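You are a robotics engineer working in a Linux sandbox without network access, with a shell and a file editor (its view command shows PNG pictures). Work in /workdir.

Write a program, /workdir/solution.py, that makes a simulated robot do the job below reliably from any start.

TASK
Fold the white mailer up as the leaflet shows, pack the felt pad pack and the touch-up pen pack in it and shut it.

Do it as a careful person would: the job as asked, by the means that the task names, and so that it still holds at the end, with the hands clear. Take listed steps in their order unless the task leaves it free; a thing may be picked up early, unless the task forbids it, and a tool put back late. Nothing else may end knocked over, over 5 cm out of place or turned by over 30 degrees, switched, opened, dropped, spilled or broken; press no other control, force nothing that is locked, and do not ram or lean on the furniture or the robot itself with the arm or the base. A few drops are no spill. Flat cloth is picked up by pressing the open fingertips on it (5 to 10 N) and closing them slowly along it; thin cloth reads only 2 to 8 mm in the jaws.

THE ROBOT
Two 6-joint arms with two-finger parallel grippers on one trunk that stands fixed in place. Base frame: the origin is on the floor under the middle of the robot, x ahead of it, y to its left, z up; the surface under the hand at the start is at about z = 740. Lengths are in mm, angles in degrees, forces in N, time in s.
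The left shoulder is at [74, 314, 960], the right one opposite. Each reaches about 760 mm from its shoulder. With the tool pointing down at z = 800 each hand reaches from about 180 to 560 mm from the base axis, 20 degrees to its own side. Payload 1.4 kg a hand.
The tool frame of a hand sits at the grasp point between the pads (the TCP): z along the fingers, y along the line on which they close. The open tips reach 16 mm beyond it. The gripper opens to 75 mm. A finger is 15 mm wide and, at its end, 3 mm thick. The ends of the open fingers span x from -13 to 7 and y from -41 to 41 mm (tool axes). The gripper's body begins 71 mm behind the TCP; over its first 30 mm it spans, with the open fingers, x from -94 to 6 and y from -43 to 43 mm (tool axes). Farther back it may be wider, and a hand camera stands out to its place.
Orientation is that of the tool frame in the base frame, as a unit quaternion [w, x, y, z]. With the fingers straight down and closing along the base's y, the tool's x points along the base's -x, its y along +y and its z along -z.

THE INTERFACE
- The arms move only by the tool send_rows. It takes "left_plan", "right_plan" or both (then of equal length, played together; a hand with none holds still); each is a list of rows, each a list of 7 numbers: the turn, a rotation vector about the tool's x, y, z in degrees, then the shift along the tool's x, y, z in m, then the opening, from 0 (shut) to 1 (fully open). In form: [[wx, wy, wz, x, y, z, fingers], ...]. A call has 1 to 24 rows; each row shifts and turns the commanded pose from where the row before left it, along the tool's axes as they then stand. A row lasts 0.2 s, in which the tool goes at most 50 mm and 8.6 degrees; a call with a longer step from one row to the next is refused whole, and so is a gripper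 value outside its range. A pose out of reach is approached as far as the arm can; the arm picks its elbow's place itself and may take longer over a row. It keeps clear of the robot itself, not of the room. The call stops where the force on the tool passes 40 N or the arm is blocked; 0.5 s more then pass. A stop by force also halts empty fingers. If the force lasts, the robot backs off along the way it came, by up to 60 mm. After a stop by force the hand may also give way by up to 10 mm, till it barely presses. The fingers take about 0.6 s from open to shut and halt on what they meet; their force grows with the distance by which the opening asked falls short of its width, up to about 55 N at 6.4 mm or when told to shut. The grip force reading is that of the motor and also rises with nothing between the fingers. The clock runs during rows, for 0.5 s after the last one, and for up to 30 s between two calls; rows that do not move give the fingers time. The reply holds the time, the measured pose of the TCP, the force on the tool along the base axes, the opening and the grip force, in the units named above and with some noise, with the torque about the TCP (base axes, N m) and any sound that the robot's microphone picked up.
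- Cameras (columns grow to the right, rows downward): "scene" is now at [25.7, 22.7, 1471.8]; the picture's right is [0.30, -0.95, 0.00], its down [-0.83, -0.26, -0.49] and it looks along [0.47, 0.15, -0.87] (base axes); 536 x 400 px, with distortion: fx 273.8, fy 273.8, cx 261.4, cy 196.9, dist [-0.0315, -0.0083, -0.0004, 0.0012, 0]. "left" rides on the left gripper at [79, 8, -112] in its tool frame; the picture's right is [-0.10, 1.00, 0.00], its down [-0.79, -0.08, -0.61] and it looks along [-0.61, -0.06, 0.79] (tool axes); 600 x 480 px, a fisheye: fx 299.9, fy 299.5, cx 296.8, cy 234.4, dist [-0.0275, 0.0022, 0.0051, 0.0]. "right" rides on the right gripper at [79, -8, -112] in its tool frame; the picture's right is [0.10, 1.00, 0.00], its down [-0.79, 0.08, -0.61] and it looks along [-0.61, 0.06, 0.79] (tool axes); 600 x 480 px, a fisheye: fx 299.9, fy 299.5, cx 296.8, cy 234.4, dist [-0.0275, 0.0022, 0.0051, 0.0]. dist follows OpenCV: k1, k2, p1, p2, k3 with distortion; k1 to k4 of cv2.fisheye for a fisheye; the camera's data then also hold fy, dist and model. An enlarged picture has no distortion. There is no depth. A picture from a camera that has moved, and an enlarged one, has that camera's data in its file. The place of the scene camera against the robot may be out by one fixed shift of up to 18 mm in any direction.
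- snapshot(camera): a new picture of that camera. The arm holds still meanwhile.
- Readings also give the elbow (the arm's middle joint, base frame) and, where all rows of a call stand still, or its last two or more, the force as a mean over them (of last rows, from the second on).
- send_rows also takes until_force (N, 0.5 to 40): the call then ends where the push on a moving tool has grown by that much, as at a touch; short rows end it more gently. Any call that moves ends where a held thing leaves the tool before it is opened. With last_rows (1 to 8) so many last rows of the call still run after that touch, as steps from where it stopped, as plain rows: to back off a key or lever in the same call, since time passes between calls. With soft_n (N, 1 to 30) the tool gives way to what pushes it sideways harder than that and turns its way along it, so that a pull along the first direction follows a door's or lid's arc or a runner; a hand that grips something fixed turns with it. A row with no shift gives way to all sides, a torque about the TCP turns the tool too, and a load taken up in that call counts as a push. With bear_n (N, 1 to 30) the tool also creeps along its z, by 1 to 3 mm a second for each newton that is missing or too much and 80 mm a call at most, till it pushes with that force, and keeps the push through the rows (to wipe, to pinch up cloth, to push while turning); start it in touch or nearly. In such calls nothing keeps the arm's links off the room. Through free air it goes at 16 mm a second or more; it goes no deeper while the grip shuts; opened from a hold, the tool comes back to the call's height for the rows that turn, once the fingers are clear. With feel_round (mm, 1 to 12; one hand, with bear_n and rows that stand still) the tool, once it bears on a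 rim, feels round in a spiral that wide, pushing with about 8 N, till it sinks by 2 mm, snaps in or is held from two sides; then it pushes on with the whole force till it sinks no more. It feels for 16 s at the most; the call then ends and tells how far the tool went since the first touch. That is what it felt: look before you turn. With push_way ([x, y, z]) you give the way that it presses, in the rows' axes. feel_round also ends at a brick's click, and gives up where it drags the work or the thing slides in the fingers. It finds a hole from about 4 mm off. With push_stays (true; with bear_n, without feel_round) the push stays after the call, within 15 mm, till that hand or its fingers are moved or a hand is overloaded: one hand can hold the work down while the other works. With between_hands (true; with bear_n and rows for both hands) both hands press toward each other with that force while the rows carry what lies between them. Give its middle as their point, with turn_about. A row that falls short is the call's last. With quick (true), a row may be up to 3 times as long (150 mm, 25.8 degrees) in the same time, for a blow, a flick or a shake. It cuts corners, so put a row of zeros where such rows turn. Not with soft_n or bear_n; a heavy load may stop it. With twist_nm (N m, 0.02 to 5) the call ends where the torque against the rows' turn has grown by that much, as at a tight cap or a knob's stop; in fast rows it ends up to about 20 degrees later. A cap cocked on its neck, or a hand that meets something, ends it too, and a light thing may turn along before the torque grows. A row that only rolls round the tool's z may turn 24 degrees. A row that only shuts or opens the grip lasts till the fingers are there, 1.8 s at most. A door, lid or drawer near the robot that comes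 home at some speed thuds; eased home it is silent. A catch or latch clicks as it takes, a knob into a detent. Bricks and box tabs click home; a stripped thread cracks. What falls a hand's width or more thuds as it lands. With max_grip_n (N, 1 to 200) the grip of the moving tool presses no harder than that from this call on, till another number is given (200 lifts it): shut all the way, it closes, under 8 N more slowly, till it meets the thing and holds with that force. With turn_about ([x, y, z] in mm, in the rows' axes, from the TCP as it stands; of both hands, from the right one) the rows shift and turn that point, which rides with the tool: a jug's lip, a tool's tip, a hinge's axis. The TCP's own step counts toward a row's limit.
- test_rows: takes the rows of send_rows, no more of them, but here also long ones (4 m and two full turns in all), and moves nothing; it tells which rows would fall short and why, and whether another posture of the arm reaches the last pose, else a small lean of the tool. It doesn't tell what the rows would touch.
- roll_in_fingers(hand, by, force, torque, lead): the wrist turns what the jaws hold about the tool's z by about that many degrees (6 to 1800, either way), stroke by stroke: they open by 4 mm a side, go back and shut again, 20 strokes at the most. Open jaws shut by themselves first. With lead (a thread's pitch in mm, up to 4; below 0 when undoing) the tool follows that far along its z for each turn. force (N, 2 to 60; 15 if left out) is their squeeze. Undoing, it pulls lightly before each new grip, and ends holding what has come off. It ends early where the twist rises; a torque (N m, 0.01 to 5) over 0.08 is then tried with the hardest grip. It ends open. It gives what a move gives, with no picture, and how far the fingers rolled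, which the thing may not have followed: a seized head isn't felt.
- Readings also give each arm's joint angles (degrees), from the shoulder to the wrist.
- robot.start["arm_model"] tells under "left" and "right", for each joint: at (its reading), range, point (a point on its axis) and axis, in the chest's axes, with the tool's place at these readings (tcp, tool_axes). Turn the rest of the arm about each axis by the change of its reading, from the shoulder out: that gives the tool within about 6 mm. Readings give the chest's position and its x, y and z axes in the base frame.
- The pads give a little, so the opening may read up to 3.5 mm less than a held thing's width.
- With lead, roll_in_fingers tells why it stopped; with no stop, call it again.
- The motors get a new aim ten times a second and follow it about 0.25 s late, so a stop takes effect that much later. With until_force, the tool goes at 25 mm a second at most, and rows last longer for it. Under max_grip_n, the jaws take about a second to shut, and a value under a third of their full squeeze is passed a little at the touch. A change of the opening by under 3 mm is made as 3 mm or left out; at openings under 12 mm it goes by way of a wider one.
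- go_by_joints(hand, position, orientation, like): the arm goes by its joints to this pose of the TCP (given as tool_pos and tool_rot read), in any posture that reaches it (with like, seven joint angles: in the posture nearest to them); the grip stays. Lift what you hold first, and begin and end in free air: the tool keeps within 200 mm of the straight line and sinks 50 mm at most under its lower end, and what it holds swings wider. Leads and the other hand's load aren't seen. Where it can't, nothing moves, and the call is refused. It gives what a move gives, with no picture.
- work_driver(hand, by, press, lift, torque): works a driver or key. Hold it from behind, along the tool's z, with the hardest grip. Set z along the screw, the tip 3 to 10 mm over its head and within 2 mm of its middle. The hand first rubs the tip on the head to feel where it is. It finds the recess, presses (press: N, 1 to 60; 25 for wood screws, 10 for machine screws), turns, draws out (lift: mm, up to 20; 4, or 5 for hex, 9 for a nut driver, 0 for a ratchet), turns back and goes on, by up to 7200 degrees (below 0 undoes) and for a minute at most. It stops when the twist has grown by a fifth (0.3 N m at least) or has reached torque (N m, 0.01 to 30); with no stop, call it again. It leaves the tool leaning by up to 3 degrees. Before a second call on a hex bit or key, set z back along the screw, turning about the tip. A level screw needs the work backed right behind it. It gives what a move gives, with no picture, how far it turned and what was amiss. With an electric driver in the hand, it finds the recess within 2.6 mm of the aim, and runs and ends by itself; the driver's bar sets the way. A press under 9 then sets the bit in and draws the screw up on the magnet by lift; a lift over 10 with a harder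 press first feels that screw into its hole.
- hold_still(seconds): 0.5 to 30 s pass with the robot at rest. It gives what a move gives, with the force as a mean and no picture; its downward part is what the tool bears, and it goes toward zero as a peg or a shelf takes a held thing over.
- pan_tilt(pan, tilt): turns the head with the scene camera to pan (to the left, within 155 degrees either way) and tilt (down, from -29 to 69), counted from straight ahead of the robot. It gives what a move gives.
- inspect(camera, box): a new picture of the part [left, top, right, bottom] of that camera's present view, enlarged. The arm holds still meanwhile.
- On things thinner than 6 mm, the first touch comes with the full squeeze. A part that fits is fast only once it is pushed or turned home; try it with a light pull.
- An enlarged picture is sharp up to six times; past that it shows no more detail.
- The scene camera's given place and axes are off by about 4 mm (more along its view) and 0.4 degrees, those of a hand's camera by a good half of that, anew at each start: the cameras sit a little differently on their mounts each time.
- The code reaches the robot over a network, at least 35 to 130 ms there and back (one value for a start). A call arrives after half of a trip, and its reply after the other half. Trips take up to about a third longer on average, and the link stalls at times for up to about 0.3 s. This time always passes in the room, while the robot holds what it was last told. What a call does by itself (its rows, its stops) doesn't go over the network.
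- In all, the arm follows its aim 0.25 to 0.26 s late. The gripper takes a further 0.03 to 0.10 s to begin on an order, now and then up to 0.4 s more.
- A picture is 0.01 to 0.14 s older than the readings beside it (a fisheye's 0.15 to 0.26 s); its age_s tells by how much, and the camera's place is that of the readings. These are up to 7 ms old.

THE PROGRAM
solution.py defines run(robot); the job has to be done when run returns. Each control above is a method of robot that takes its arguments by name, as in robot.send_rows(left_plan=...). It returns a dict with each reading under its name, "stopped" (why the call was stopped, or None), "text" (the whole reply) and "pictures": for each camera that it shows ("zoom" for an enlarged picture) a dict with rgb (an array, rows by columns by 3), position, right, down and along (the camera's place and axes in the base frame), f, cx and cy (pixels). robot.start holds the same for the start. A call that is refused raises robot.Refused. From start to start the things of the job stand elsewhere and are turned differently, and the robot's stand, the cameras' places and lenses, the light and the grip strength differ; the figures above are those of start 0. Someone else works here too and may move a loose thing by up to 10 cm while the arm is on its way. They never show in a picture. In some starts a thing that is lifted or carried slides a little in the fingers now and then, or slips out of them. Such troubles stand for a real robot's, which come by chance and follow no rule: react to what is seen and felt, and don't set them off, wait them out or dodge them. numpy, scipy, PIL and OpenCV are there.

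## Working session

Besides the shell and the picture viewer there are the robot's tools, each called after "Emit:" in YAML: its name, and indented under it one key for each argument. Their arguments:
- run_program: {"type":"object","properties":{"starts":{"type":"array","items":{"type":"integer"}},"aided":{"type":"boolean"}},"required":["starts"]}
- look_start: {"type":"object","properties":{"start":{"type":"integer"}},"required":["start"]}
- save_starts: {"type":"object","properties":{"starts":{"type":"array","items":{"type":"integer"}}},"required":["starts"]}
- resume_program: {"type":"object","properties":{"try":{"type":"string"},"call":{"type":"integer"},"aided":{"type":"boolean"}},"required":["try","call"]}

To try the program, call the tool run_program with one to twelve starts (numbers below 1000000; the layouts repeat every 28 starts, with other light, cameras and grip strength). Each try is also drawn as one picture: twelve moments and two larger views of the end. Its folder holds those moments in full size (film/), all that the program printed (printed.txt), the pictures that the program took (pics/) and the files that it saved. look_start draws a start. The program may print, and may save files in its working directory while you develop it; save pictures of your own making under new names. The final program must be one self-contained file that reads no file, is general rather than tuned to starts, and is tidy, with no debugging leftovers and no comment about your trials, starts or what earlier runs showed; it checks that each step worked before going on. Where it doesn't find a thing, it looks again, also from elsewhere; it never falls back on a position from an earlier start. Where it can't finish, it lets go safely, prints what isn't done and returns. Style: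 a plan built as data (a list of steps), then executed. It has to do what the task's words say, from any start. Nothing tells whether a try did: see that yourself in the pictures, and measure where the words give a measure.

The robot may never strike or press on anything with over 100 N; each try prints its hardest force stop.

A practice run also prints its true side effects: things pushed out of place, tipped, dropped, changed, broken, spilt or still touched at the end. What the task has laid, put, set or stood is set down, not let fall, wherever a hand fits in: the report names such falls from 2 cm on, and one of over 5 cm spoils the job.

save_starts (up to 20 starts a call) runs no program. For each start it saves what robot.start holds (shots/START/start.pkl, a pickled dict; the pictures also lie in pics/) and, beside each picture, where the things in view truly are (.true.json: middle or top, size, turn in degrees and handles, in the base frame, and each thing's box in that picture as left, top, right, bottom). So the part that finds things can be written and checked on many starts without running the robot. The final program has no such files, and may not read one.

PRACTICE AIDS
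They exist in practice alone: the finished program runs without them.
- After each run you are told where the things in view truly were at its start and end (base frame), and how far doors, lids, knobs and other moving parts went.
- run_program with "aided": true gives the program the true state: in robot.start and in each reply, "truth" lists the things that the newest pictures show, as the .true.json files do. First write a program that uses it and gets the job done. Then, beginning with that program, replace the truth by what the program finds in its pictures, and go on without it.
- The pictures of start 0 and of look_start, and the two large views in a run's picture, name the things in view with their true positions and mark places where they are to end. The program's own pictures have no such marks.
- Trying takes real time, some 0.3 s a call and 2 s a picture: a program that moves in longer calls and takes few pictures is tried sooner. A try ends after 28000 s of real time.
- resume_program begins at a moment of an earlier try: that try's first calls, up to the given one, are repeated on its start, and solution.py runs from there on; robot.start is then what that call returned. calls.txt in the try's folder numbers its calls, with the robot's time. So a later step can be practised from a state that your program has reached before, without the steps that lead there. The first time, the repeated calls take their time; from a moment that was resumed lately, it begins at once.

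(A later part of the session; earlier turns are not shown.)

```bash
cd /workdir; ls; ls dev; wc -l dev/*.py
```

```text
__pycache__
dev
old
pics
runs
shots
solution.py
start0
aided.py
arm.py
body.py
dbg.py
dry.py
ds.py
exp.py
flat.py
geo.py
hand.pkl
lib.py
main.py
mk.py
mont.py
ops.py
opt.py
pics.py
prep.py
push.py
reach.sh
scan.py
see.py
t.py
track.py
tt.py
tt.sh
util.py
    92 dev/aided.py
   256 dev/arm.py
    99 dev/body.py
    17 dev/dbg.py
    94 dev/dry.py
    39 dev/ds.py
     8 dev/exp.py
    60 dev/flat.py
   204 dev/geo.py
     2 dev/lib.py
    91 dev/main.py
     8 dev/mk.py
    12 dev/mont.py
   514 dev/ops.py
    38 dev/opt.py
    11 dev/pics.py
   277 dev/prep.py
   136 dev/push.py
    44 dev/scan.py
   147 dev/see.py
    11 dev/t.py
   204 dev/track.py
    21 dev/tt.py
    27 dev/util.py
  2412 total
```

```bash
cd /workdir/dev; cat arm.py
```

```text
# ---------------------------------------------------------------- the arms
JOINTS = [0, 1, 3, 4, 5, 6]
TIP = 16.0
END = (0, 0, TIP)
OPENING = 75.0


class Trouble(Exception):
    """A step did not work."""


class Arm:
    """One arm: its joints, what was last commanded, and how its true pose differs from its readings."""
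    # Joint offsets, sag per N m, and the shift of the arm's foot: expected values and spreads.
    USUAL = np.array([0, 0, 0, 0, 0, 0, .08, .5, 1, 0, 0, 0])
    SPREAD = np.array([1.5, 2.5, 3, 4, 3, 3, .1, .3, .7, 9, 9, 7])
    STIFFNESS = np.array([4, 6, 3.7, .3, .28, .15])  # N m per degree
    astray = False

    def __init__(self, name, start):
        model = start['arm_model'][name]
        self.name, self.side = name, 1 if name == 'left' else -1
        self.chest = pose(start['chest position'])
        self.zero, self.range, self.points, self.axes = (
            np.array(model[key], float)[JOINTS] for key in ('at', 'range', 'point', 'axis'))
        self.axes = unit(self.axes)
        self.home = pose(model['tcp'], Rotation.from_matrix(np.array(model['tool_axes']).T).as_matrix())
        self.errors = self.USUAL.copy()
        self.sightings = []
        self.read(start)
        self.local_q, self.local = self.q, np.zeros(6)
        self.mount = inv(self.reading) @ camera_pose(start['pictures'][name])
        self.grip, self.astray = self.width, False
        self.let_be()

    def let_be(self):
        self.command, self.command_q, self.goal_q, self.push = self.reading, self.q, self.q, np.zeros(3)

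    def read(self, reply):
        w, *xyz = reply[self.name + '_tool_rot']
        self.reading = pose(reply[self.name + '_tool_pos'], Rotation.from_quat([*xyz, w]).as_matrix())
        self.q = np.array(reply[self.name + '_joint angles'], float)[JOINTS]
        self.width = reply[self.name + '_gripper_width']
        self.force = np.array(reply[self.name + '_force'])

    def chain(self, q):
        """Tool pose, and each joint's axis and point, at the joint angles q."""
        T, axes, points = self.chest, [], []
        for angle, point, axis in zip(q - self.zero, self.points, self.axes):
            axes.append(T[:3, :3] @ axis)
            points.append(at(T, point))
            T = T @ hinge(point, axis, angle)
        return T @ self.home, np.array(axes), np.array(points)

    def true_chain(self, q, errors=None):
        near = np.exp(-np.sum(((q - self.local_q) / [25, 25, 40, 40, 40, 70]) ** 2)) if errors is None else 0
        errors = self.errors if errors is None else errors
        T, axes, points = self.chain(q)
        centres = np.r_[(points[1:4] + points[2:5]) / 2, points[5:], [at(T, [-44, 0, -85])]]
        weights = np.array([11.8, 8.8, 4.4, 3.9, 6.9])
        q = q + errors[:6]
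        for j in (1, 2, 3):
            lever = weights[j - 1:] @ (centres[j - 1:] - points[j]) / 1000
            q[j] += errors[5 + j] * (lever[0] * axes[j, 1] - lever[1] * axes[j, 0])
        T, axes, points = self.chain(q)
        return nudge(pose(errors[9:]) @ T, self.local * near), axes, points + errors[9:]

    def truly(self, q, reading, errors=None):
        return self.true_chain(q, errors)[0] @ inv(self.chain(q)[0]) @ reading

    @property
    def now(self):
        return self.truly(self.q, self.reading)

    @property
    def goal(self):
        return self.true_chain(self.goal_q)[0]

    def give(self, q, push):
        """How far the soft joints must be commanded beyond q for the fingertips to exert this force."""
        T, axes, points = self.chain(q)
        return np.cross(axes, at(T, [0, 0, TIP]) - points) @ push / 1000 / self.STIFFNESS

    def solve(self, T, q):
        """Joint readings near q that put the tool truly at T, and by how much (mm and degrees) they miss it.
        At the end of its reach the hand leans, rather than that the fingertips fall short."""
        low, high = self.range[:, 0] + [2, 2, 24, 2, 8, 2], self.range[:, 1] - 2
        for _ in range(25):
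            here, axes, points = self.true_chain(q)
            d, w = at(T, END) - at(here, END), gap(here, T)[1]
            J, free = np.r_[np.radians(np.cross(axes, at(here, END) - points)).T, axes.T * .5], np.ones(6, bool)
            for _ in range(2):
                step = np.linalg.solve((J * free).T @ (J * free) + .005 * np.eye(6), (J * free).T @ np.r_[d, w * .5])
                free &= np.where(step < 0, q > low, q < high)
            if np.abs(step).max() < .01:
                break
            q = np.clip(q + step * min(1, 20 / np.abs(step).max()), low, high)
        return q, np.linalg.norm(np.r_[d, w])

    def postures(self, poses):
        """Joint readings that take the tool through these poses, as far as they are within reach."""
        q, miss = self.solve(poses[0], np.array([10., 40, 100, 0, 80, 0]))
        if miss > .5:
            q = np.r_[q[:5], -.8 * q[5]]
        for T in poses:
            q, miss = self.solve(T, q)
            if miss > .5:
                return
            yield q

    def margin(self, q):
        """Degrees to the nearest stop of a joint, or to a stretched elbow."""
        return (np.abs(self.range - q[:, None]).min(1) - [0, 0, 15, 0, 0, 0]).min()

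    def learn(self, camera, weight=1.0):
        """Take in where the hand's camera truly stood at the present readings."""
        self.sightings.append((self.q, self.reading, camera @ inv(self.mount), weight))

        def misfit(x):
            rows = [(x - self.USUAL) / self.SPREAD]
            for q, reading, seen, w in self.sightings:
                d, t = gap(self.truly(q, reading, x), seen)
                rows.append(np.r_[d / .9, t / .3] * w)
            return np.concatenate(rows)
        self.errors = least_squares(misfit, self.errors, x_scale=self.SPREAD, loss='soft_l1', f_scale=2,
                                    max_nfev=6).x
        self.local_q = self.q
        self.local = .8 * np.concatenate(gap(self.truly(self.q, self.reading, self.errors), self.sightings[-1][2]))


class Rig:
    """Both arms, moved along waypoints given as true poses."""

    def __init__(self, robot):
        self.robot = robot
        self.arms = {name: Arm(name, robot.start) for name in HANDS}
        self.left, self.right = self.arms['left'], self.arms['right']
        self.reply, self.heard = robot.start, set()

    def call(self, control, **arguments):
        self.reply = getattr(self.robot, control)(**arguments)
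        self.heard.update(re.findall(r'\w+', self.reply.get('heard', '')))
        if 'left_tool_pos' in self.reply:
            for arm in self.arms.values():
                arm.read(self.reply)
        return self.reply

    def note(self, *_):
        pass

    def move(self, paths, speed=20.0, spin=6.0, rest=0, **options):
        """paths: for each moving arm a list of waypoints. A waypoint is a pose, an opening in mm, a force in N
        (as a list) that the fingertips are to exert, a tuple of these, or None."""
        track = {arm: [(arm.goal, arm.grip, arm.push)] for arm in paths}
        for k in range(max(map(len, paths.values()))):
            ends, n = {}, 1
            for arm, path in paths.items():
                T, grip, push = before = track[arm][-1]
                item = path[k] if k < len(path) else None
                for part in item if isinstance(item, tuple) else (item,):
                    if isinstance(part, np.ndarray):
                        T = part
                    elif isinstance(part, list):
                        push = np.array(part, float)
                    elif isinstance(part, (int, float)):
                        grip = part
                ends[arm] = T, grip, push
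                d, w = gap(before[0], T)
                n = max(n, np.linalg.norm(d) / speed, np.linalg.norm(w) / spin, abs(grip - before[1]) / 25,
                        np.linalg.norm(push - before[2]) / 5)
            n = int(np.ceil(n - 1e-3))
            self.note(paths, k, n)
            for arm in paths:
                (A, a, f), (B, b, g) = track[arm][-1], ends[arm]
                track[arm] += [(blend(A, B, t), a + (b - a) * t, f + (g - f) * t) for t in np.arange(1, n + 1) / n]
        plans = {}
        for arm, steps in track.items():
            q, plans[arm] = arm.goal_q, []
            for T, grip, push in steps[1:] + steps[-1:] * rest:
                q, miss = arm.solve(T, q)
                if miss > 16:
                    raise Trouble(f'the {arm.name} arm does not reach {T[:3, 3].round()} (joints {q.round()})')
                self.strain = max(getattr(self, 'strain', 0), miss)
                plans[arm].append((q, grip, push))
        return self.play(plans, **options)

    def travel(self, routes, **options):
        """Go through free air by the joints, which never runs into their stops.
        routes: for each moving arm a list of joint readings."""
        plans = {}
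        for arm, route in routes.items():
            corners = np.array([arm.goal_q, *route])
            rows = np.r_[0, np.abs(np.diff(corners, axis=0) / [3, 3, 3.5, 5, 5, 6]).max(1).cumsum()]
            plans[arm] = corners, rows
        n = int(max(rows[-1] for _, rows in plans.values())) + 1
        self.note({}, 0, n)
        stopped = self.play({arm: [(np.array(along(rows[-1] * k / n, rows, *corners.T)), arm.grip, np.zeros(3))
                                   for k in range(1, n + 1)] for arm, (corners, rows) in plans.items()}, **options)
        for arm in routes:
            self.anchor(arm)
        return stopped

    def settle(self):
        """Wait till the arms are at rest."""
        for _ in range(4):
            before = {arm: arm.q for arm in self.arms.values()}
            if all(np.abs(arm.goal_q - q).max() < 1.5 for arm, q in before.items()):
                return
            self.call('hold_still', seconds=.6)
            if all(np.abs(arm.q - q).max() < .15 for arm, q in before.items()):
                return

    def snapshot(self, arm):
        self.settle()
        return self.call('snapshot', camera=arm.name)['pictures'][arm.name]

    def play(self, plans, carrying=False, **options):
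        """Send lists of (joint readings, opening, force), one row each. Tells why it stopped, if it did."""
        while any(plans.values()):
            rows = {}
            for arm, plan in plans.items():
                rows[arm.name + '_plan'] = []
                for arm.goal_q, arm.grip, arm.push in plan[:24]:
                    arm.command_q = arm.goal_q + arm.give(arm.goal_q, arm.push)
                    T = arm.chain(arm.command_q)[0]
                    d, w = gap(arm.command, T)
                    T = blend(arm.command, T, 1 / max(1, np.linalg.norm(d) / 49, np.linalg.norm(w) / 8.5))
                    step, arm.command = inv(arm.command) @ T, T
                    row = [*turn_of(step[:3, :3]), *step[:3, 3] / 1000, np.clip(arm.grip / OPENING, 0, 1)]
                    rows[arm.name + '_plan'].append([float(v) for v in row])
            aims = {arm: arm.command for arm in plans}
            reply, done = self.call('send_rows', **rows, **options), 24
            stopped = reply['stopped']
            for arm in plans:
                short = next((reply[key] for key in reply if key.startswith(arm.name + ' hand out of reach')), None)
                if stopped or short:
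                    arm.let_be()
                    arm.astray = not reply['stopped']
                if short and np.linalg.norm(gap(arm.reading, aims[arm])[0]) > 20:
                    stopped = short
            if stopped:
                if carrying or 'left the tool' not in stopped:
                    return stopped
                done = min(int(re.search(r'row (\d+)', stopped).group(1)), min(map(len, plans.values())) - 1)
            plans = {arm: plan[done:] for arm, plan in plans.items()}
        return None

    def anchor(self, arm):
        """After a row fell short the commanded pose is not known exactly; in free air, name it anew."""
        if arm.astray:
            x, y, z, w = Rotation.from_matrix(arm.command[:3, :3]).as_quat()
            self.call('go_by_joints', hand=arm.name, position=arm.command[:3, 3].tolist(), orientation=[w, x, y, z],
                      like=np.insert(arm.q, 2, 0).tolist())
            arm.astray = False
```

```bash
cd /workdir/dev; cat ops.py
```

```text
# Where the fingertips set a pack down: x, y, how far from its middle they hold it, and their lean away from the lid.
BERTHS = {'felt pad pack': (17, 43, 20, 16), 'pen pack': (-14, 20, 24, 7)}
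LOCKED = {'outer': 90, 'top': 81, 'inner': 98, 'front ear': 90, 'back ear': 90}
BACK_CREASE = np.array([51.5, 0, 0])
# Where the fingertips hold the card down: x, y, their azimuth, dip and roll, and their opening.
HOLDS = {'back wall': (103, -10, (-88, 46, 0), 0), 'rear of floor': (22, 52, (-88, 46, 0), 0), 'side of floor': (-5, 76, (-81, 42, 15), 0),
         'flap': (0, 165, (-90, 46, 0), 70), 'tray': (-5, 24, (-62, 54, 0), 0)}
# At these angles of an ear: the azimuth, dip and roll that keep the hand off the wing and the walls.
EAR_TURNS = {'front': ([-30, 30, 90, 150, 176], [-60, -70, -80, -100, -108], [48, 48, 48, 42, 40], [0] * 5),
             'back': ([-35, 60, 90, 120, 176], [-42, -70, -70, -70, -52], [32, 32, 32, 28, 24], [-92] * 5)}


def swung(panel, deg, point):
    """Where a point of the flat blank gets to when this panel's crease is folded."""
    return at(hinge(*PANELS[panel][1:3], deg), point)


class Job(Bench):
    """Poses and forces are written for the left hand, in the mailer's frame; the right hand mirrors them."""

    def __init__(self, robot):
        super().__init__(robot)
        self.holds, self.tries = {self.left: None, self.right: None}, 0
        self.folds, self.loose, self.locked, self.packed = dict.fromkeys(PANELS, 0.), {}, set(), set()

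    def slack(self):
        """The creases that may give a little while others are worked on."""
        folds = self.folds
        walls = [wall for wall in ('front', 'back') if folds[wall] > 20 and len(self.locked) < 2]
        sides = [f'{side} {wall} ear' for side in HANDS for wall in walls] + ['left wing', 'right wing', 'lid'] * bool(folds['back'] > 42)
        return walls + [name for name in sides if folds[name] < 60] + ['tuck'] * bool(folds['tuck'] > 30 or 'lid' in self.holds.values())

    def look(self, **loose):
        """See where the mailer lies and how far its creases are folded."""
        self.box, self.folds = self.eyes.mailer(self.box, self.folds, self.slack(), loose or self.loose)
        self.locked = {side for side in self.locked if self.folds[side + ' outer'] > 82}
        for side in self.locked:
            self.folds.update({f'{side} {name}': angle for name, angle in LOCKED.items()})
        if len(self.locked) == 2:
            self.folds.update(front=89.5, back=89.5)

    def way(self, arm, point, R, spot=END, push=(0, 0, 0), grip=None, **expect):
        """The waypoint at which this spot of the hand lies at this point."""
        M = MIRROR if arm.side < 0 else np.eye(4)
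        T = self.box @ M @ pose(point - R @ spot, R) @ M
        return T, grip, list((self.box @ M)[:3, :3] @ push), {k.replace('_', ' ').replace('my', arm.name): v for k, v in expect.items()}

    def sweep(self, arm, way, start, end, force, most, stride=18):
        """Push a panel round its crease, never far ahead of it, and the harder the more the fingertip lags."""
        angles = np.arange(start - 10, end + 20, 2.)
        tips = np.array([at(way(a)[0], END) for a in angles])
        reached, tired = start, 0
        while reached < end - 3 and tired < 3:
            aim = min(reached + stride, end + 4)
            self.go(arm, (way(aim)[0], way(aim - 10, force=force)[2], way(aim)[3]), speed=7, rest=1)
            before, reached = reached, angles[np.linalg.norm(tips - at(arm.now, END), axis=1).argmin()]
            tired += force >= most and reached < before + 4
            force = np.clip(force + np.clip(.13 * (aim - reached), -1, 2), 1, most)
        return reached

    def stand_by(self, arm):
        return self.way(arm, [-60, 230, 130], tool(-60, 55))

    def leave(self, arm, opening=None, rise=12):
        """Let go, draw the hand back along its fingers and take it to the side of the mailer."""
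        self.go(arm, [0, 0, 0], opening, speed=14)
        T = raised(arm.goal, rise)
        _, y, z = at(inv(self.box) @ T, END)
        back = np.clip(min((105 - z) / -T[2, 2], 240 - y * arm.side), 0, 130)
        self.go(arm, T, T @ pose([0, 0, -back]), speed=14)
        self.go(arm, self.stand_by(arm), speed=25)
        self.rig.anchor(arm)
        self.holds[arm] = None

    def press(self, arm, name):
        """Hold the card down with the shut fingers, and see where it then lies."""
        other = self.other(arm)
        for each in (arm, other) if name == 'tray' else (arm,):
            if self.holds[each]:
                self.leave(each)
        x, y, angles, opening = HOLDS[name]
        R = tool(*angles)
        T, _, push, _ = self.way(arm, [x, y, CARD / 2], R, lowest(R, opening), (0, 0, -24))
        self.holds[arm] = name
        self.go(arm, (raised(T, 25) @ pose([0, 0, -100]), opening), raised(T, 25))
        self.go(arm, T, push, speed=8, rest=1)
        self.log('held')
        if name != 'back wall':
            self.folds['floor'] = 0
        if self.holds[other]:
            self.leave(other)
        self.look()

    def hold(self, arm, name):
        """Hold the mailer down. If it has been pushed off its place, draw it back under the fingertips."""
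        if self.holds[arm] != name:
            self.press(arm, name)
        for _ in range(3):
            off = gap(self.box, self.place)[0]
            if name == 'flap' or np.linalg.norm(off) < 14:
                return
            push = list(arm.push)
            self.go(arm, [0, 0, -8], (pose(off) @ arm.goal, list(2.5 * unit(off) - 8 * Z)), speed=5, rest=2)
            moved = (at(arm.now, END) - at(arm.goal, END)) * (X + Y)
            self.go(arm, (pose(moved) @ arm.goal, [0, 0, -8]), push, rest=1)
            self.box = pose(off + moved) @ self.box
            self.log('drawn')
            self.look()

    def tilt_floor(self, arm):
        """Push the front edge toward the back crease till it rises: the floor stays a little tilted."""
        lean = rot(Y, -6 - 2 * self.tries) @ tool(-90, 62)
        spot = lowest(lean, OPENING)

        def edge(a, radius, force, **expect):
            tilt = hinge(BACK_CREASE, Y, a)
            return self.way(arm, at(tilt, [51.5 - radius, 45, -1.4]), lean, spot, tilt[:3, :3] @ [force, 0, min(1, a / 10)],
                            tilt=expect.get('tilt', a))
        self.go(arm, self.way(arm, [-120, 45, 70], lean, spot, grip=OPENING), self.way(arm, [-119, 45, 9], lean, spot), rest=2)
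        self.sight(arm)
        self.press(self.other(arm), 'back wall')
        self.go(arm, self.way(arm, [-113, 45, -1.4], lean, spot), [0, 0, -7], speed=4, rest=1)
        self.go(arm, self.way(arm, [-109, 45, -1.4], lean, spot, (12, 0, -7)), speed=1, rest=1)
        self.log('pushed', arm)
        for a in (0, 1, 2, 4):
            self.go(arm, edge(a, 160.5, 8.5), speed=7, rest=1)
        self.log('edge', arm)
        self.go(arm, *[edge(a, 160.5, 8.5) for a in (6, 10, 16, 22, 27)], speed=7)
        self.log('V', True)
        self.go(arm, *[edge(a, 160.5, 6) for a in (20, 12)], edge(9, 172, 0, tilt=5), speed=7)
        self.log('off', True)

    def front_way(self, arm, a, r=46, force=0., lean=None, opening=40, **expect):
        lean = np.interp(a, [95, 125], [25, 5]) if lean is None else lean
        return self.way(arm, swung('front', a, [-51.5 - r, 62, -1.5]), rot(Y, -lean) @ tool(-90, 62),
                        (6, -opening / 2, TIP), rot(Y, a) @ [0, 0, force], opening, **expect)

    def raise_front(self, arm):
        """Tilt the floor about the back crease, pinch the front wall and keep it up while the floor goes down."""
        def ramp(a, radius, opening=56, z=0, **expect):
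            return self.way(arm, at(hinge(BACK_CREASE, Y, a), [51.5 - radius, 55, z - 1.5]), rot(Y, -30) @ tool(-90, 62),
                            (6, -opening / 2, TIP), grip=opening, **expect)

        def pinch(a, tilt=0., force=0., **expect):
            crease = at(hinge(BACK_CREASE, Y, tilt), [-51.5, 55, 0])
            return self.way(arm, crease + rot(Y, a) @ [-36, 0, 0], rot(Y, a - 90) @ tool(-90, 62), (6, 0, TIP),
                            (0, 0, -force), 0, tilt=tilt, front=a - tilt, **expect)
        self.travel({each: self.stand_by(each)[0] for each in self.holds})
        if self.folds['back'] + self.folds['floor'] < 8:
            self.tilt_floor(arm)
        else:
            self.press(self.other(arm), 'back wall')
            self.go(arm, ramp(7, 190, z=90))
        self.go(arm, ramp(7, 176), ramp(2, 170), ramp(2.2, 154, tilt=6), speed=6)
        self.log('in')
        self.go(arm, *[ramp(a, *along(a, [5, 30, 58], [151, 148, 139], [56, 44, 16]), tilt=a + (60 - a) / 10)
                       for a in (*range(5, 54, 8), 58)], speed=8, rest=2)
        self.go(arm, pinch(59, 59), speed=4, rest=4)
        self.log('pinch', True)
        self.go(arm, *[pinch(a, a) for a in (70, 80, 88)], speed=8, rest=10)
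        self.log('V', True)
        self.go(arm, *[pinch(max(a, 60), a) for a in (75, 60, 48)], speed=9)
        self.leave(self.other(arm))
        self.go(arm, *[pinch(60, tilt, 2, back=41) for tilt in range(40, -1, -10)], speed=9, rest=1)
        self.go(arm, *[pinch(a, 0, 3) for a in (70, 80, 90, 100, 106)], speed=6, rest=1)
        self.log('up', True)
        self.press(self.other(arm), 'rear of floor')
        self.go(arm, self.front_way(arm, 100, 40, lean=-10, opening=20), *[self.front_way(arm, a, front=max(a, 56)) for a in range(90, 39, -10)], speed=8)
        self.leave(arm)

    def push_front(self, arm):
        """Card springs back, so a wall is first laid almost onto the floor and kept there a while."""
        self.hold(self.other(arm), 'rear of floor')
        start, end = self.folds['front'] - 14, 152
        self.go(arm, self.front_way(arm, start + 15, 125), self.front_way(arm, start, 80), self.front_way(arm, start))
        self.go(arm, *[self.front_way(arm, a, force=np.interp(a, [start, 100, 136, 152], [0, 3, 3.5, 7]), front=max(a, start + 14))
                       for a in np.linspace(start, end, 12)], speed=6, rest=3)
        self.log('front', True)
        self.rig.call('hold_still', seconds=30)
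        self.log('front')
        self.go(arm, *[self.front_way(arm, a, front=max(a, 85)) for a in np.linspace(end, 60, 10)], speed=8)
        self.leave(arm)

    def push_back(self, hold, end):
        """The same for the back wall, with the left hand's fingers laid behind the lid."""
        def peg(a, force=0., y=None, **expect):
            y = y or np.interp(a, [35, 70], [98, 68])
            r = np.interp(a, [60, 100, 140], [110, 105, 48])
            az, dip, below = along(a, [10, 90, 165], [-65, -85, -75], [24, 24, 35], [9 + (122 - min(y, 98)) * .8, 8, 8])
            return self.way(L, swung('back', a, [51.5 + r, y, -below]), tool(az + max(y - 98, 0) / 5, dip, -90), END, rot(Y, -a) @ [0, 0, force], 0, **expect)
        L = self.left
        self.hold(self.right, hold)
        start = max(self.folds['back'] - 14, 18)
        self.go(L, self.way(L, [30, 200, 110], tool(-75, 45, -45), grip=0), raised(peg(start + 20, y=185)[0], 10), peg(start, y=160))
        self.go(L, peg(start), speed=12)
        self.log('under')
        self.go(L, *[peg(a, 1.5, back=np.clip(a, self.folds['back'], 151)) for a in np.linspace(start, end, 14)], speed=11, rest=2)
        self.log('back', True)
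        if end > 140:
            self.go(L, peg(end, 6), rest=2)
        self.rig.call('hold_still', seconds=30 if end > 140 else 10)
        self.log('back')
        self.go(L, *[peg(a, back=max(a, .55 * end)) for a in np.linspace(end, .4 * end - 2, 10)], speed=12)
        self.leave(L, rise=0)

    def spread_wing(self, arm):
        """A wing that leans in would catch the side flap, so pinch it and twist it back."""
        def wing(a, opening=0):
            point = at(self.frame('left wing', left_wing=a), [176, 117, 0])
            return self.way(arm, point, rot(Z, a) @ tool(-90, 54), grip=opening, my_wing=a)
        self.hold(self.other(arm), 'flap' if self.holds[self.other(arm)] == 'flap' else 'tray')
        start = self.folds[arm.name + ' wing']
        self.go(arm, (wing(start)[0] @ pose([0, 0, -65]), 44))
        self.go(arm, wing(start, 44), wing(start), speed=12, rest=2, max_grip_n=30)
        self.go(arm, *[wing(a) for a in np.linspace(start, -17 - 6 * self.tries, 5)], speed=5, rest=5)
        self.log('spread', True)
        self.go(arm, wing(0), speed=5)
        self.leave(arm, 44)

    def fold_ear(self, arm, wall):
        """Lay an ear against the inside of its wall, from where it springs back to square."""
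        name, end = f'{arm.name} {wall} ear', 1 if wall == 'back' else -1

        def ear(a, r=37., force=0., ear=None):
            point = swung(wall, self.folds[wall], swung(f'left {wall} ear', a, [end * 67.5, 89.5 + r, -7]))
            point[2] = 16
            R = tool(*along(a, *EAR_TURNS[wall]))
            return self.way(arm, point, R, END, rot(Z, end * a) @ [-end * force, 0, 0], 0, **{name: max(a - 4, start + 20) if ear is None else ear})
        self.hold(self.other(arm), 'tray')
        start = self.folds[name] - 20
        self.go(arm, (ear(start, 70)[0] @ pose([0, 0, -80]), 0))
        self.go(arm, ear(start, 70), ear(start), speed=10, rest=1)
        self.log('at')
        self.go(arm, *[ear(a, force=1.5 + self.tries) for a in np.linspace(start, 180, 11)], speed=8, rest=3)
        self.log('ear', True)
        self.rig.call('hold_still', seconds=1 + 10 * self.tries)
        self.go(arm, *[ear(a, ear=max(a - 4, 92)) for a in range(160, 59, -20)], speed=10)
        self.log('off')
        self.leave(arm)

    def square_wall(self, arm, wall):
        """Pinch an ear and press it down onto the floor, which stands its wall upright."""
        end, dip = (1, 41) if wall == 'back' else (-1, 66)

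        def ear(a, opening=0, force=0., back=0.):
            F = self.frame(f'left {wall} ear', **{wall: a, f'left {wall} ear': 96})
            R = rot(Y, end * (93 - a)) @ tool(0, dip)
            return self.way(arm, at(F, [end * 84, 119, 0]) - back * R[:, 2], R, END, (0, 0, -force), opening, **{wall: a})
        for each in self.holds:
            if self.holds[each]:
                self.leave(each)
        start = self.folds[wall]
        self.go(arm, self.way(arm, [-60, 150, 130], tool(-25, 58), grip=34), ear(start, 34, back=65))
        self.go(arm, ear(start, 34), ear(start), speed=10, rest=3, max_grip_n=25)
        self.log('pinched', True)
        self.go(arm, *[ear(a, force=5) for a in np.linspace(start, 93, 4)], ear(93, force=11 + 3 * self.tries), speed=4, rest=4)
        self.log('pressed', True)
        self.rig.call('hold_still', seconds=min(30, 3 + 10 * self.tries))
        self.go(arm, ear(90), ear(90, 30), ear(90, 30, back=65), speed=10)
        self.go(arm, self.way(arm, [-60, 150, 130], tool(-25, 58)), self.stand_by(arm), max_grip_n=200)

    def flap_way(self, arm, y, z, lean, opening=0, finger=0, force=(0, 0), x=-8, **expect):
        """finger: 1 for the outer fingertip, -1 for the inner one, 0 for the middle between them"""
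        return self.way(arm, [x, y, z], rot(X, -lean) @ tool(0, 64), (6, finger * opening / 2, TIP), (0, *force), opening, **expect)

    def lift_flap(self, arm):
        """Push a side flap's edge toward its creases and carry it up, so that it stays off the table."""
        def edge(y, z, force=(0, 0), **expect):
            return self.flap_way(arm, y, z, 6 + 8 * (self.tries % 3), OPENING, 1, force, -25, **expect)

        def bent(a, force=9.5):
            _, y, z = rot(X, a) @ [0, 61, -1.4]
            return edge(152 + y, z, (rot(X, .85 * a) @ [0, -force, 0])[1:], my_top=a)
        self.hold(self.other(arm), 'tray')
        self.go(arm, self.flap_way(arm, 215, 120, 20), edge(228, 50))
        self.go(arm, edge(222, 10), rest=1)
        self.go(arm, edge(218, -1.4), edge(218, -1.4, (0, -6)), speed=4, rest=2)
        self.go(arm, edge(213, -1.4, (-10, -6)), speed=2, rest=3)
        self.log('touch', arm)
        self.go(arm, edge(213, -1.4, (-9.5, -1)), rest=2)
        for a in (0, 2, 4, 8, 12):
            self.go(arm, bent(a), speed=5, rest=1)
        self.log('edge', arm)
        self.go(arm, *map(bent, (16, 22, 28, 36, 44, 52, 60, 68, 74)), speed=5, rest=1)
        self.log('lift', arm)
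        self.go(arm, bent(60, 3), bent(48, 0), edge(225, 50, my_top=20), speed=6)
        self.go(arm, edge(262, 62), self.flap_way(arm, 262, 62, 30), speed=14)

    def roll_flap(self, arm):
        def peg(a, r, lean, force=0., **expect):
            _, y, z = swung('left outer', a, [0, 93 + r, 0])
            return self.flap_way(arm, y, z, lean, force=(rot(X, a) @ [0, 0, force])[1:], **expect)
        self.go(arm, self.flap_way(arm, 245, 45, 30), self.flap_way(arm, 228, 9, 58), self.flap_way(arm, 180, 7, 58, my_top=45), speed=12)
        self.log('under')
        self.go(arm, *[peg(a, 80, np.interp(a, [10, 100], [58, 45]), 1.5, my_outer=a - 8) for a in range(15, 96, 10)], speed=8, rest=1)
        self.log('up', True)
        self.go(arm, self.flap_way(arm, 72, 78, 28, force=(-2, -1), my_outer=90, my_top=50), self.flap_way(arm, 72, 78, 26, 46, -1, (-2, -1)), speed=5, rest=1)
        self.log('open')
        self.go(arm, self.flap_way(arm, 60, 70, 20, 52, -1, (-1.5, -2), my_top=75), self.flap_way(arm, 53, 59, 14, 52, -1, (0, -3), my_top=90), speed=5, rest=1)
        self.log('over', True)
        self.go(arm, self.flap_way(arm, 53, 46, 10, 48, -1, (0, -3), my_inner=22), self.flap_way(arm, 58, 32, 6, 39, -1, (0, -2), my_inner=45),
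                self.flap_way(arm, 68, 22, 3, 27, -1, (0, -1), my_inner=65), speed=4, rest=1)
        self.log('down', True)
        self.go(arm, self.flap_way(arm, 86, 22, 0, 0, my_inner=90), rest=2, max_grip_n=25)
        self.log('pinch')
        for lean, pull in ((12, 4), (18, 6), (24, 8), (24, 10)):
            self.go(arm, self.flap_way(arm, 88, 25, lean, 0, force=(0, pull)), rest=2)
            self.log('rock')
            self.go(arm, self.flap_way(arm, 89, 24, 0, 0, force=(0, pull)), rest=3)
            self.log('pull')
            if arm.width < 12:
                break
        self.rig.heard.clear()
        for force in (16, 24, 30):
            self.go(arm, self.flap_way(arm, 88, 22, 0, 0, force=(0, -force)), rest=3)
            self.log('push')
            if 'click' in self.rig.heard:
                self.locked.add(arm.name)
                break
        self.go(arm, [0, 0, 0])
        self.go(arm, self.flap_way(arm, 89, 20, 0, 30), self.flap_way(arm, 89, 85, 0, 30), speed=10, rest=1)
        self.leave(arm)

    def withdraw(self):
        """Take both hands off the mailer and out of the head camera's view."""
        for arm in self.holds:
            if self.holds[arm]:
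                self.leave(arm)
        self.clear_view()

    def pack_in(self, name, arm):
        """Set a pack on the floor of the tray, clear of where the wings and the tuck will come down."""
        (x, y, offset, lean), width = BERTHS[name], PACKS[name][1]

        def over(x, y, z, lean=lean, opening=0):
            return self.way(arm, [x, y, z], rot(Y, -lean) @ tool(-90, 70), (0, -opening / 2, TIP))[0]

        def ways(pack):
            for grasp in grasps(pack, 70, offset):
                for extra in (0, -360 * arm.side):
                    yield carried(grasp, beside[:3, 3] * (X + Y) + grasp[:3, 3] * Z, gap(grasp, beside)[1][2] + extra, 9)
        beside = over(-15, 215, 22, 0)
        self.withdraw()
        way = self.take(arm, name, ways)
        self.carry(arm, name, *[raised(T, 18) for T in way])
        self.carry(arm, name, over(-15, 215, 86, 4), over(-12, y + 10, 86, 6), over(x / 2 - 8, y, 58, lean / 2 + 3), over(x - 3, y, 38))
        self.log('in')
        self.carry(arm, name, over(x - 2, y, 26), over(x, y, 16), speed=4)
        self.log('set', True)
        self.go(arm, width + 7, rest=3)
        if name == 'felt pad pack':
            # The pack has tipped flat, so the front fingertip can slide it to the back wall and make room for the other.
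            self.go(arm, *[(over(x, y - offset, 12, 19, opening), opening) for x, opening in ((-9, 50), (6, 38), (1, 38))], speed=5)
            self.log('shove', True)
        self.go(arm, over(x - lean / 4, y, 42), speed=8, max_grip_n=200)
        self.go(arm, over(-12, y, 70, 8), over(-15, y + 40, 100, 6), over(-30, 215, 120, 0), speed=10)
        self.look()
        self.see_packs()

    def see_packs(self):
        """Note which packs lie in the tray."""
        view = self.eyes.zoom(at(self.box, CUBE * [150, 230, 120]))
        outlines = {name: spot_packed(view, self.box, name) for name in PACKS}
        self.packed = {name: outline for name, outline in outlines.items() if outline is not None}
        self.log(' '.join(f'{name[:3]} {P.min(0)}..{P.max(0)}' for name, P in self.packed.items()))

    def frame(self, panel, **folds):
        return panel_poses(np.eye(4), {**self.folds, **{k.replace('_', ' '): v for k, v in folds.items()}})[panel]

    def flap_height(self, side):
        return at(self.frame(side + ' inner'), [0, 213 if side == 'left' else -213, 0])[2]

    def is_shut(self):
        """Whether the lid lies level, with the tuck inside the front wall."""
        return self.folds['lid'] >= 86 and at(self.frame('tuck'), [240, 0, 0])[0] > -54

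    def hold_wall(self, arm):
        def wall(y, z, opening, force=0.):
            return self.way(arm, [-51.5, y, z], tool(-90, 31), (6, 0, TIP), (0, 0, -force), opening)
        if self.holds[self.other(arm)]:
            self.let_go(self.other(arm))
            self.look()
        if self.holds[arm] != 'front wall':
            self.holds[arm] = 'front wall'
            self.go(arm, wall(150, 120, 24), wall(90, 85, 24), wall(52, 46, 24), speed=14)
            self.go(arm, wall(52, 46, 0), wall(52, 46, 0, 3), rest=3, max_grip_n=40)
            self.log('hold')
            self.look()

    def hold_lid(self, arm):
        def lid(y, u, opening, force=0., az=-90, dip=26):
            F = self.frame('lid')
            return self.way(arm, at(F, [109.5 + u, y, 0]), F[:3, :3] @ rot(Y, 90) @ tool(az, dip), (6, 0, TIP), (0, 0, -force), opening)
        if self.holds[arm] != 'lid':
            self.travel({each: self.way(each, [-20, 200, 150], tool(-80, 45))[0] for each in self.holds})
            self.holds[arm] = 'lid'
            self.go(arm, self.way(arm, [-10, 175, 125], tool(-80, 38)), lid(150, 56, 50, az=-83, dip=32), lid(110, 40, 50, az=-86, dip=29),
                    lid(64, 22, 44), speed=16)
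            self.go(arm, lid(64, 22, 0), lid(64, 22, 0, 4), rest=3, max_grip_n=45)
            self.log('hold')
            self.look()

    def let_go(self, arm):
        """Open the fingers that pinch the lid or the front wall, and draw them back."""
        lid, self.holds[arm] = self.holds[arm] == 'lid', None
        self.go(arm, [0, 0, 0], 44 if lid else 24, speed=14)
        self.go(arm, nudge(arm.goal @ pose([0, 0, -85 if lid else -70]), [0, 0, 0, 0, 0, 6 * arm.side * lid]), speed=14)

    def fold_tuck(self, arm):
        self.hold_lid(self.other(arm))

        def tuck(a, s=None, force=0., y=15, tuck=None):
            s = s or np.interp(a, [90, 150], [45, 39])
            F = self.frame('tuck', tuck=a)
            R = tool(*along(a, [-20, 40, 90, 160], [-78, -80, -80, -68], [34, 38, 48, 50]))
            return self.way(arm, at(F, [208.4 + s, y, -6]), R, END, F[:3, 2] * force, 0, tuck=max(a - 6, 0) if tuck is None else tuck)
        start = self.folds['tuck'] - 8
        self.go(arm, self.way(arm, [20, 150, 195], tool(-76, 34), grip=0), tuck(start - 18, y=95), tuck(start - 18))
        self.go(arm, tuck(start, force=1), speed=7)
        self.sweep(arm, tuck, start, 165, 4, 10)
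        self.log('tuck', True)
        if self.tries:
            self.rig.call('hold_still', seconds=10 * self.tries)
        self.go(arm, *[tuck(a, tuck=max(a - 6, 80)) for a in range(140, 59, -20)], tuck(50, 60, tuck=80), speed=10)

    def fold_wing(self, arm):
        def wing(a, d=36, force=0., wing=None):
            F = self.frame('left wing', left_wing=a)
            R = tool(*along(a, [0, 170], [-76, -45], [28, 24], [0, 40]))
            return self.way(arm, at(F, [109.5 + 40, 81 + d, -7]), R, END, F[:3, 2] * force, 0, my_wing=max(a - 8, 0) if wing is None else wing)
        (self.hold_lid if arm is self.right else self.hold_wall)(self.other(arm))
        start = self.folds[arm.name + ' wing'] - 22
        self.go(arm, self.way(arm, [15, 175, 145], tool(-76, 38), grip=0), wing(start, 75), wing(start))
        self.sweep(arm, wing, start, 178, 2, 7, 26)
        self.rig.call('hold_still', seconds=min(30, 5 + 15 * self.tries))
        self.log('wing')
        self.go(arm, *[wing(a, force=1, wing=a - 8) for a in range(160, 99, -20)], wing(80, wing=90), speed=6)
        self.log('back')
        self.go(arm, wing(60, wing=90), wing(60, 80, wing=90), speed=8)

    def recover(self):
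        """After a mishap, take both hands off whatever they touch."""
        for arm in self.holds:
            if np.linalg.norm(at(arm.now, END) - self.box[:3, 3]) < 270:
                self.leave(arm, 30 if arm.grip < arm.width - 1.5 else None)
            self.holds[arm] = None
        if self.calibrations > 1:
            self.look()

    def wedge(self, arm, lid, tuck, slack, force, lift=0.):
        """The front fingertip on the tuck, and the rear finger behind the corner between tuck and lid."""
        s, lean = along(lid, [0, 17, 30, 70], [40, 40, 38, 22], [6, 22, 25, 25])
        F = self.frame('lid', lid=lid)
        front, R = at(self.frame('tuck', lid=lid, tuck=tuck), [208.4 + s, 20, -1.5]), rot(Y, -lean)
        to_corner = (at(F, [209.9, 20, -1.5]) - front) @ R[:, 0]
        to_lid = (at(inv(F), front)[2] + 1.5) / -(F[:3, 2] @ R[:, 0])
        opening = min(max(to_corner, to_lid) + slack, OPENING)
        return self.way(arm, front + lift * R[:, 2], R @ tool(-90, np.interp(tuck, [60, 100], [48, 56])), (6, -opening / 2, TIP),
                        (0, 0, -force), opening, lid=lid, tuck=tuck)

    def tuck_in(self, arm):
        """Bring the lid down with its corner wedged between the fingers, which keeps the tuck bent till it is inside."""
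        holder = self.other(arm)
        if self.folds['lid'] < 15:
            self.hold_wall(holder)
        lid, tuck = self.folds['lid'], self.folds['tuck']
        self.go(arm, self.way(arm, [-10, 140, 175], tool(-80, 42)), self.way(arm, [25 - lid, 110, 190], tool(-90, 42), grip=52))
        self.go(arm, self.wedge(arm, lid, tuck - 10, 12, 0, 14), rest=1)
        self.go(arm, *[self.wedge(arm, lid, a, *along(a, [85, 115], [12, 2], [1, 2])) for a in np.linspace(tuck - 10, 115, 5)], speed=5, rest=1)
        self.log('wedge')
        aim = lid
        for _ in range(7):
            aims = np.linspace(aim, min(aim + 22, 73), 4)[1:]
            self.go(arm, *[self.wedge(arm, a, 115, 1, 2.5) for a in aims], speed=6, rest=1)
            self.log('lid %d' % aims[-1])
            if self.holds[holder] and aims[-1] > 15:
                self.let_go(holder)
            self.look(lid=range(int(lid) - 12, int(aims[-1]) + 14, 3), tuck=range(95, 141, 9))
            lid = self.folds['lid']
            aim = min(aims[-1], lid + 4)
            if aims[-1] > 72 and lid > 60:
                return
            if np.linalg.norm(gap(self.box, self.place)[0]) > 60:
                break
        raise Trouble('the lid does not follow the fingers')

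    def shut_lid(self, arm):
        """Press the lid home with the rear fingertip, which stays where it lay in the wedge."""
        def top(lid, force, lean=5., lift=0.):
            point = at(self.frame('lid', lid=lid), [109.5 + u, 20, -1.5]) + lift * Z
            return self.way(arm, point, rot(Y, -lean) @ tool(-90, 58), (6, 30, TIP), (0, 0, -force), 60, lid=lid, tuck=200 - lid * 1.22)
        lid, u = self.folds['lid'], 72
        if lid < 64:
            self.tuck_in(arm)
            lid = self.folds['lid']
            tip = at(inv(self.box @ self.frame('lid')) @ arm.now, [6, arm.side * arm.width / 2, TIP])
            u = np.clip(tip[0] - 109.5, 55, 80)
        else:
            self.go(arm, self.way(arm, [-30, 120, 140], tool(-85, 50), grip=60), top(lid, 0, lift=25))
        self.go(arm, top(lid + 3, 3, 15), speed=4, rest=2)
        self.log('open u=%d' % u)
        self.look(lid=range(55, 93, 3), tuck=range(70, 121, 10))
        tip = at(inv(self.box @ self.frame('lid')) @ arm.now, [6, arm.side * arm.width / 2, TIP])
        u = np.clip(tip[0] - 109.5, 50, 85)
        self.go(arm, top(max(lid, 82), 3, 10), top(90, 4), speed=4, rest=2)
        self.log('down', True)
        self.go(arm, top(90, min(26 + 4 * self.tries, 36)), rest=4)
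        self.log('press')
        self.go(arm, top(90, 0), top(90, 0, lift=12), speed=4)
        self.log('ease')
        for each in (arm, self.other(arm)):
            self.leave(each)
```

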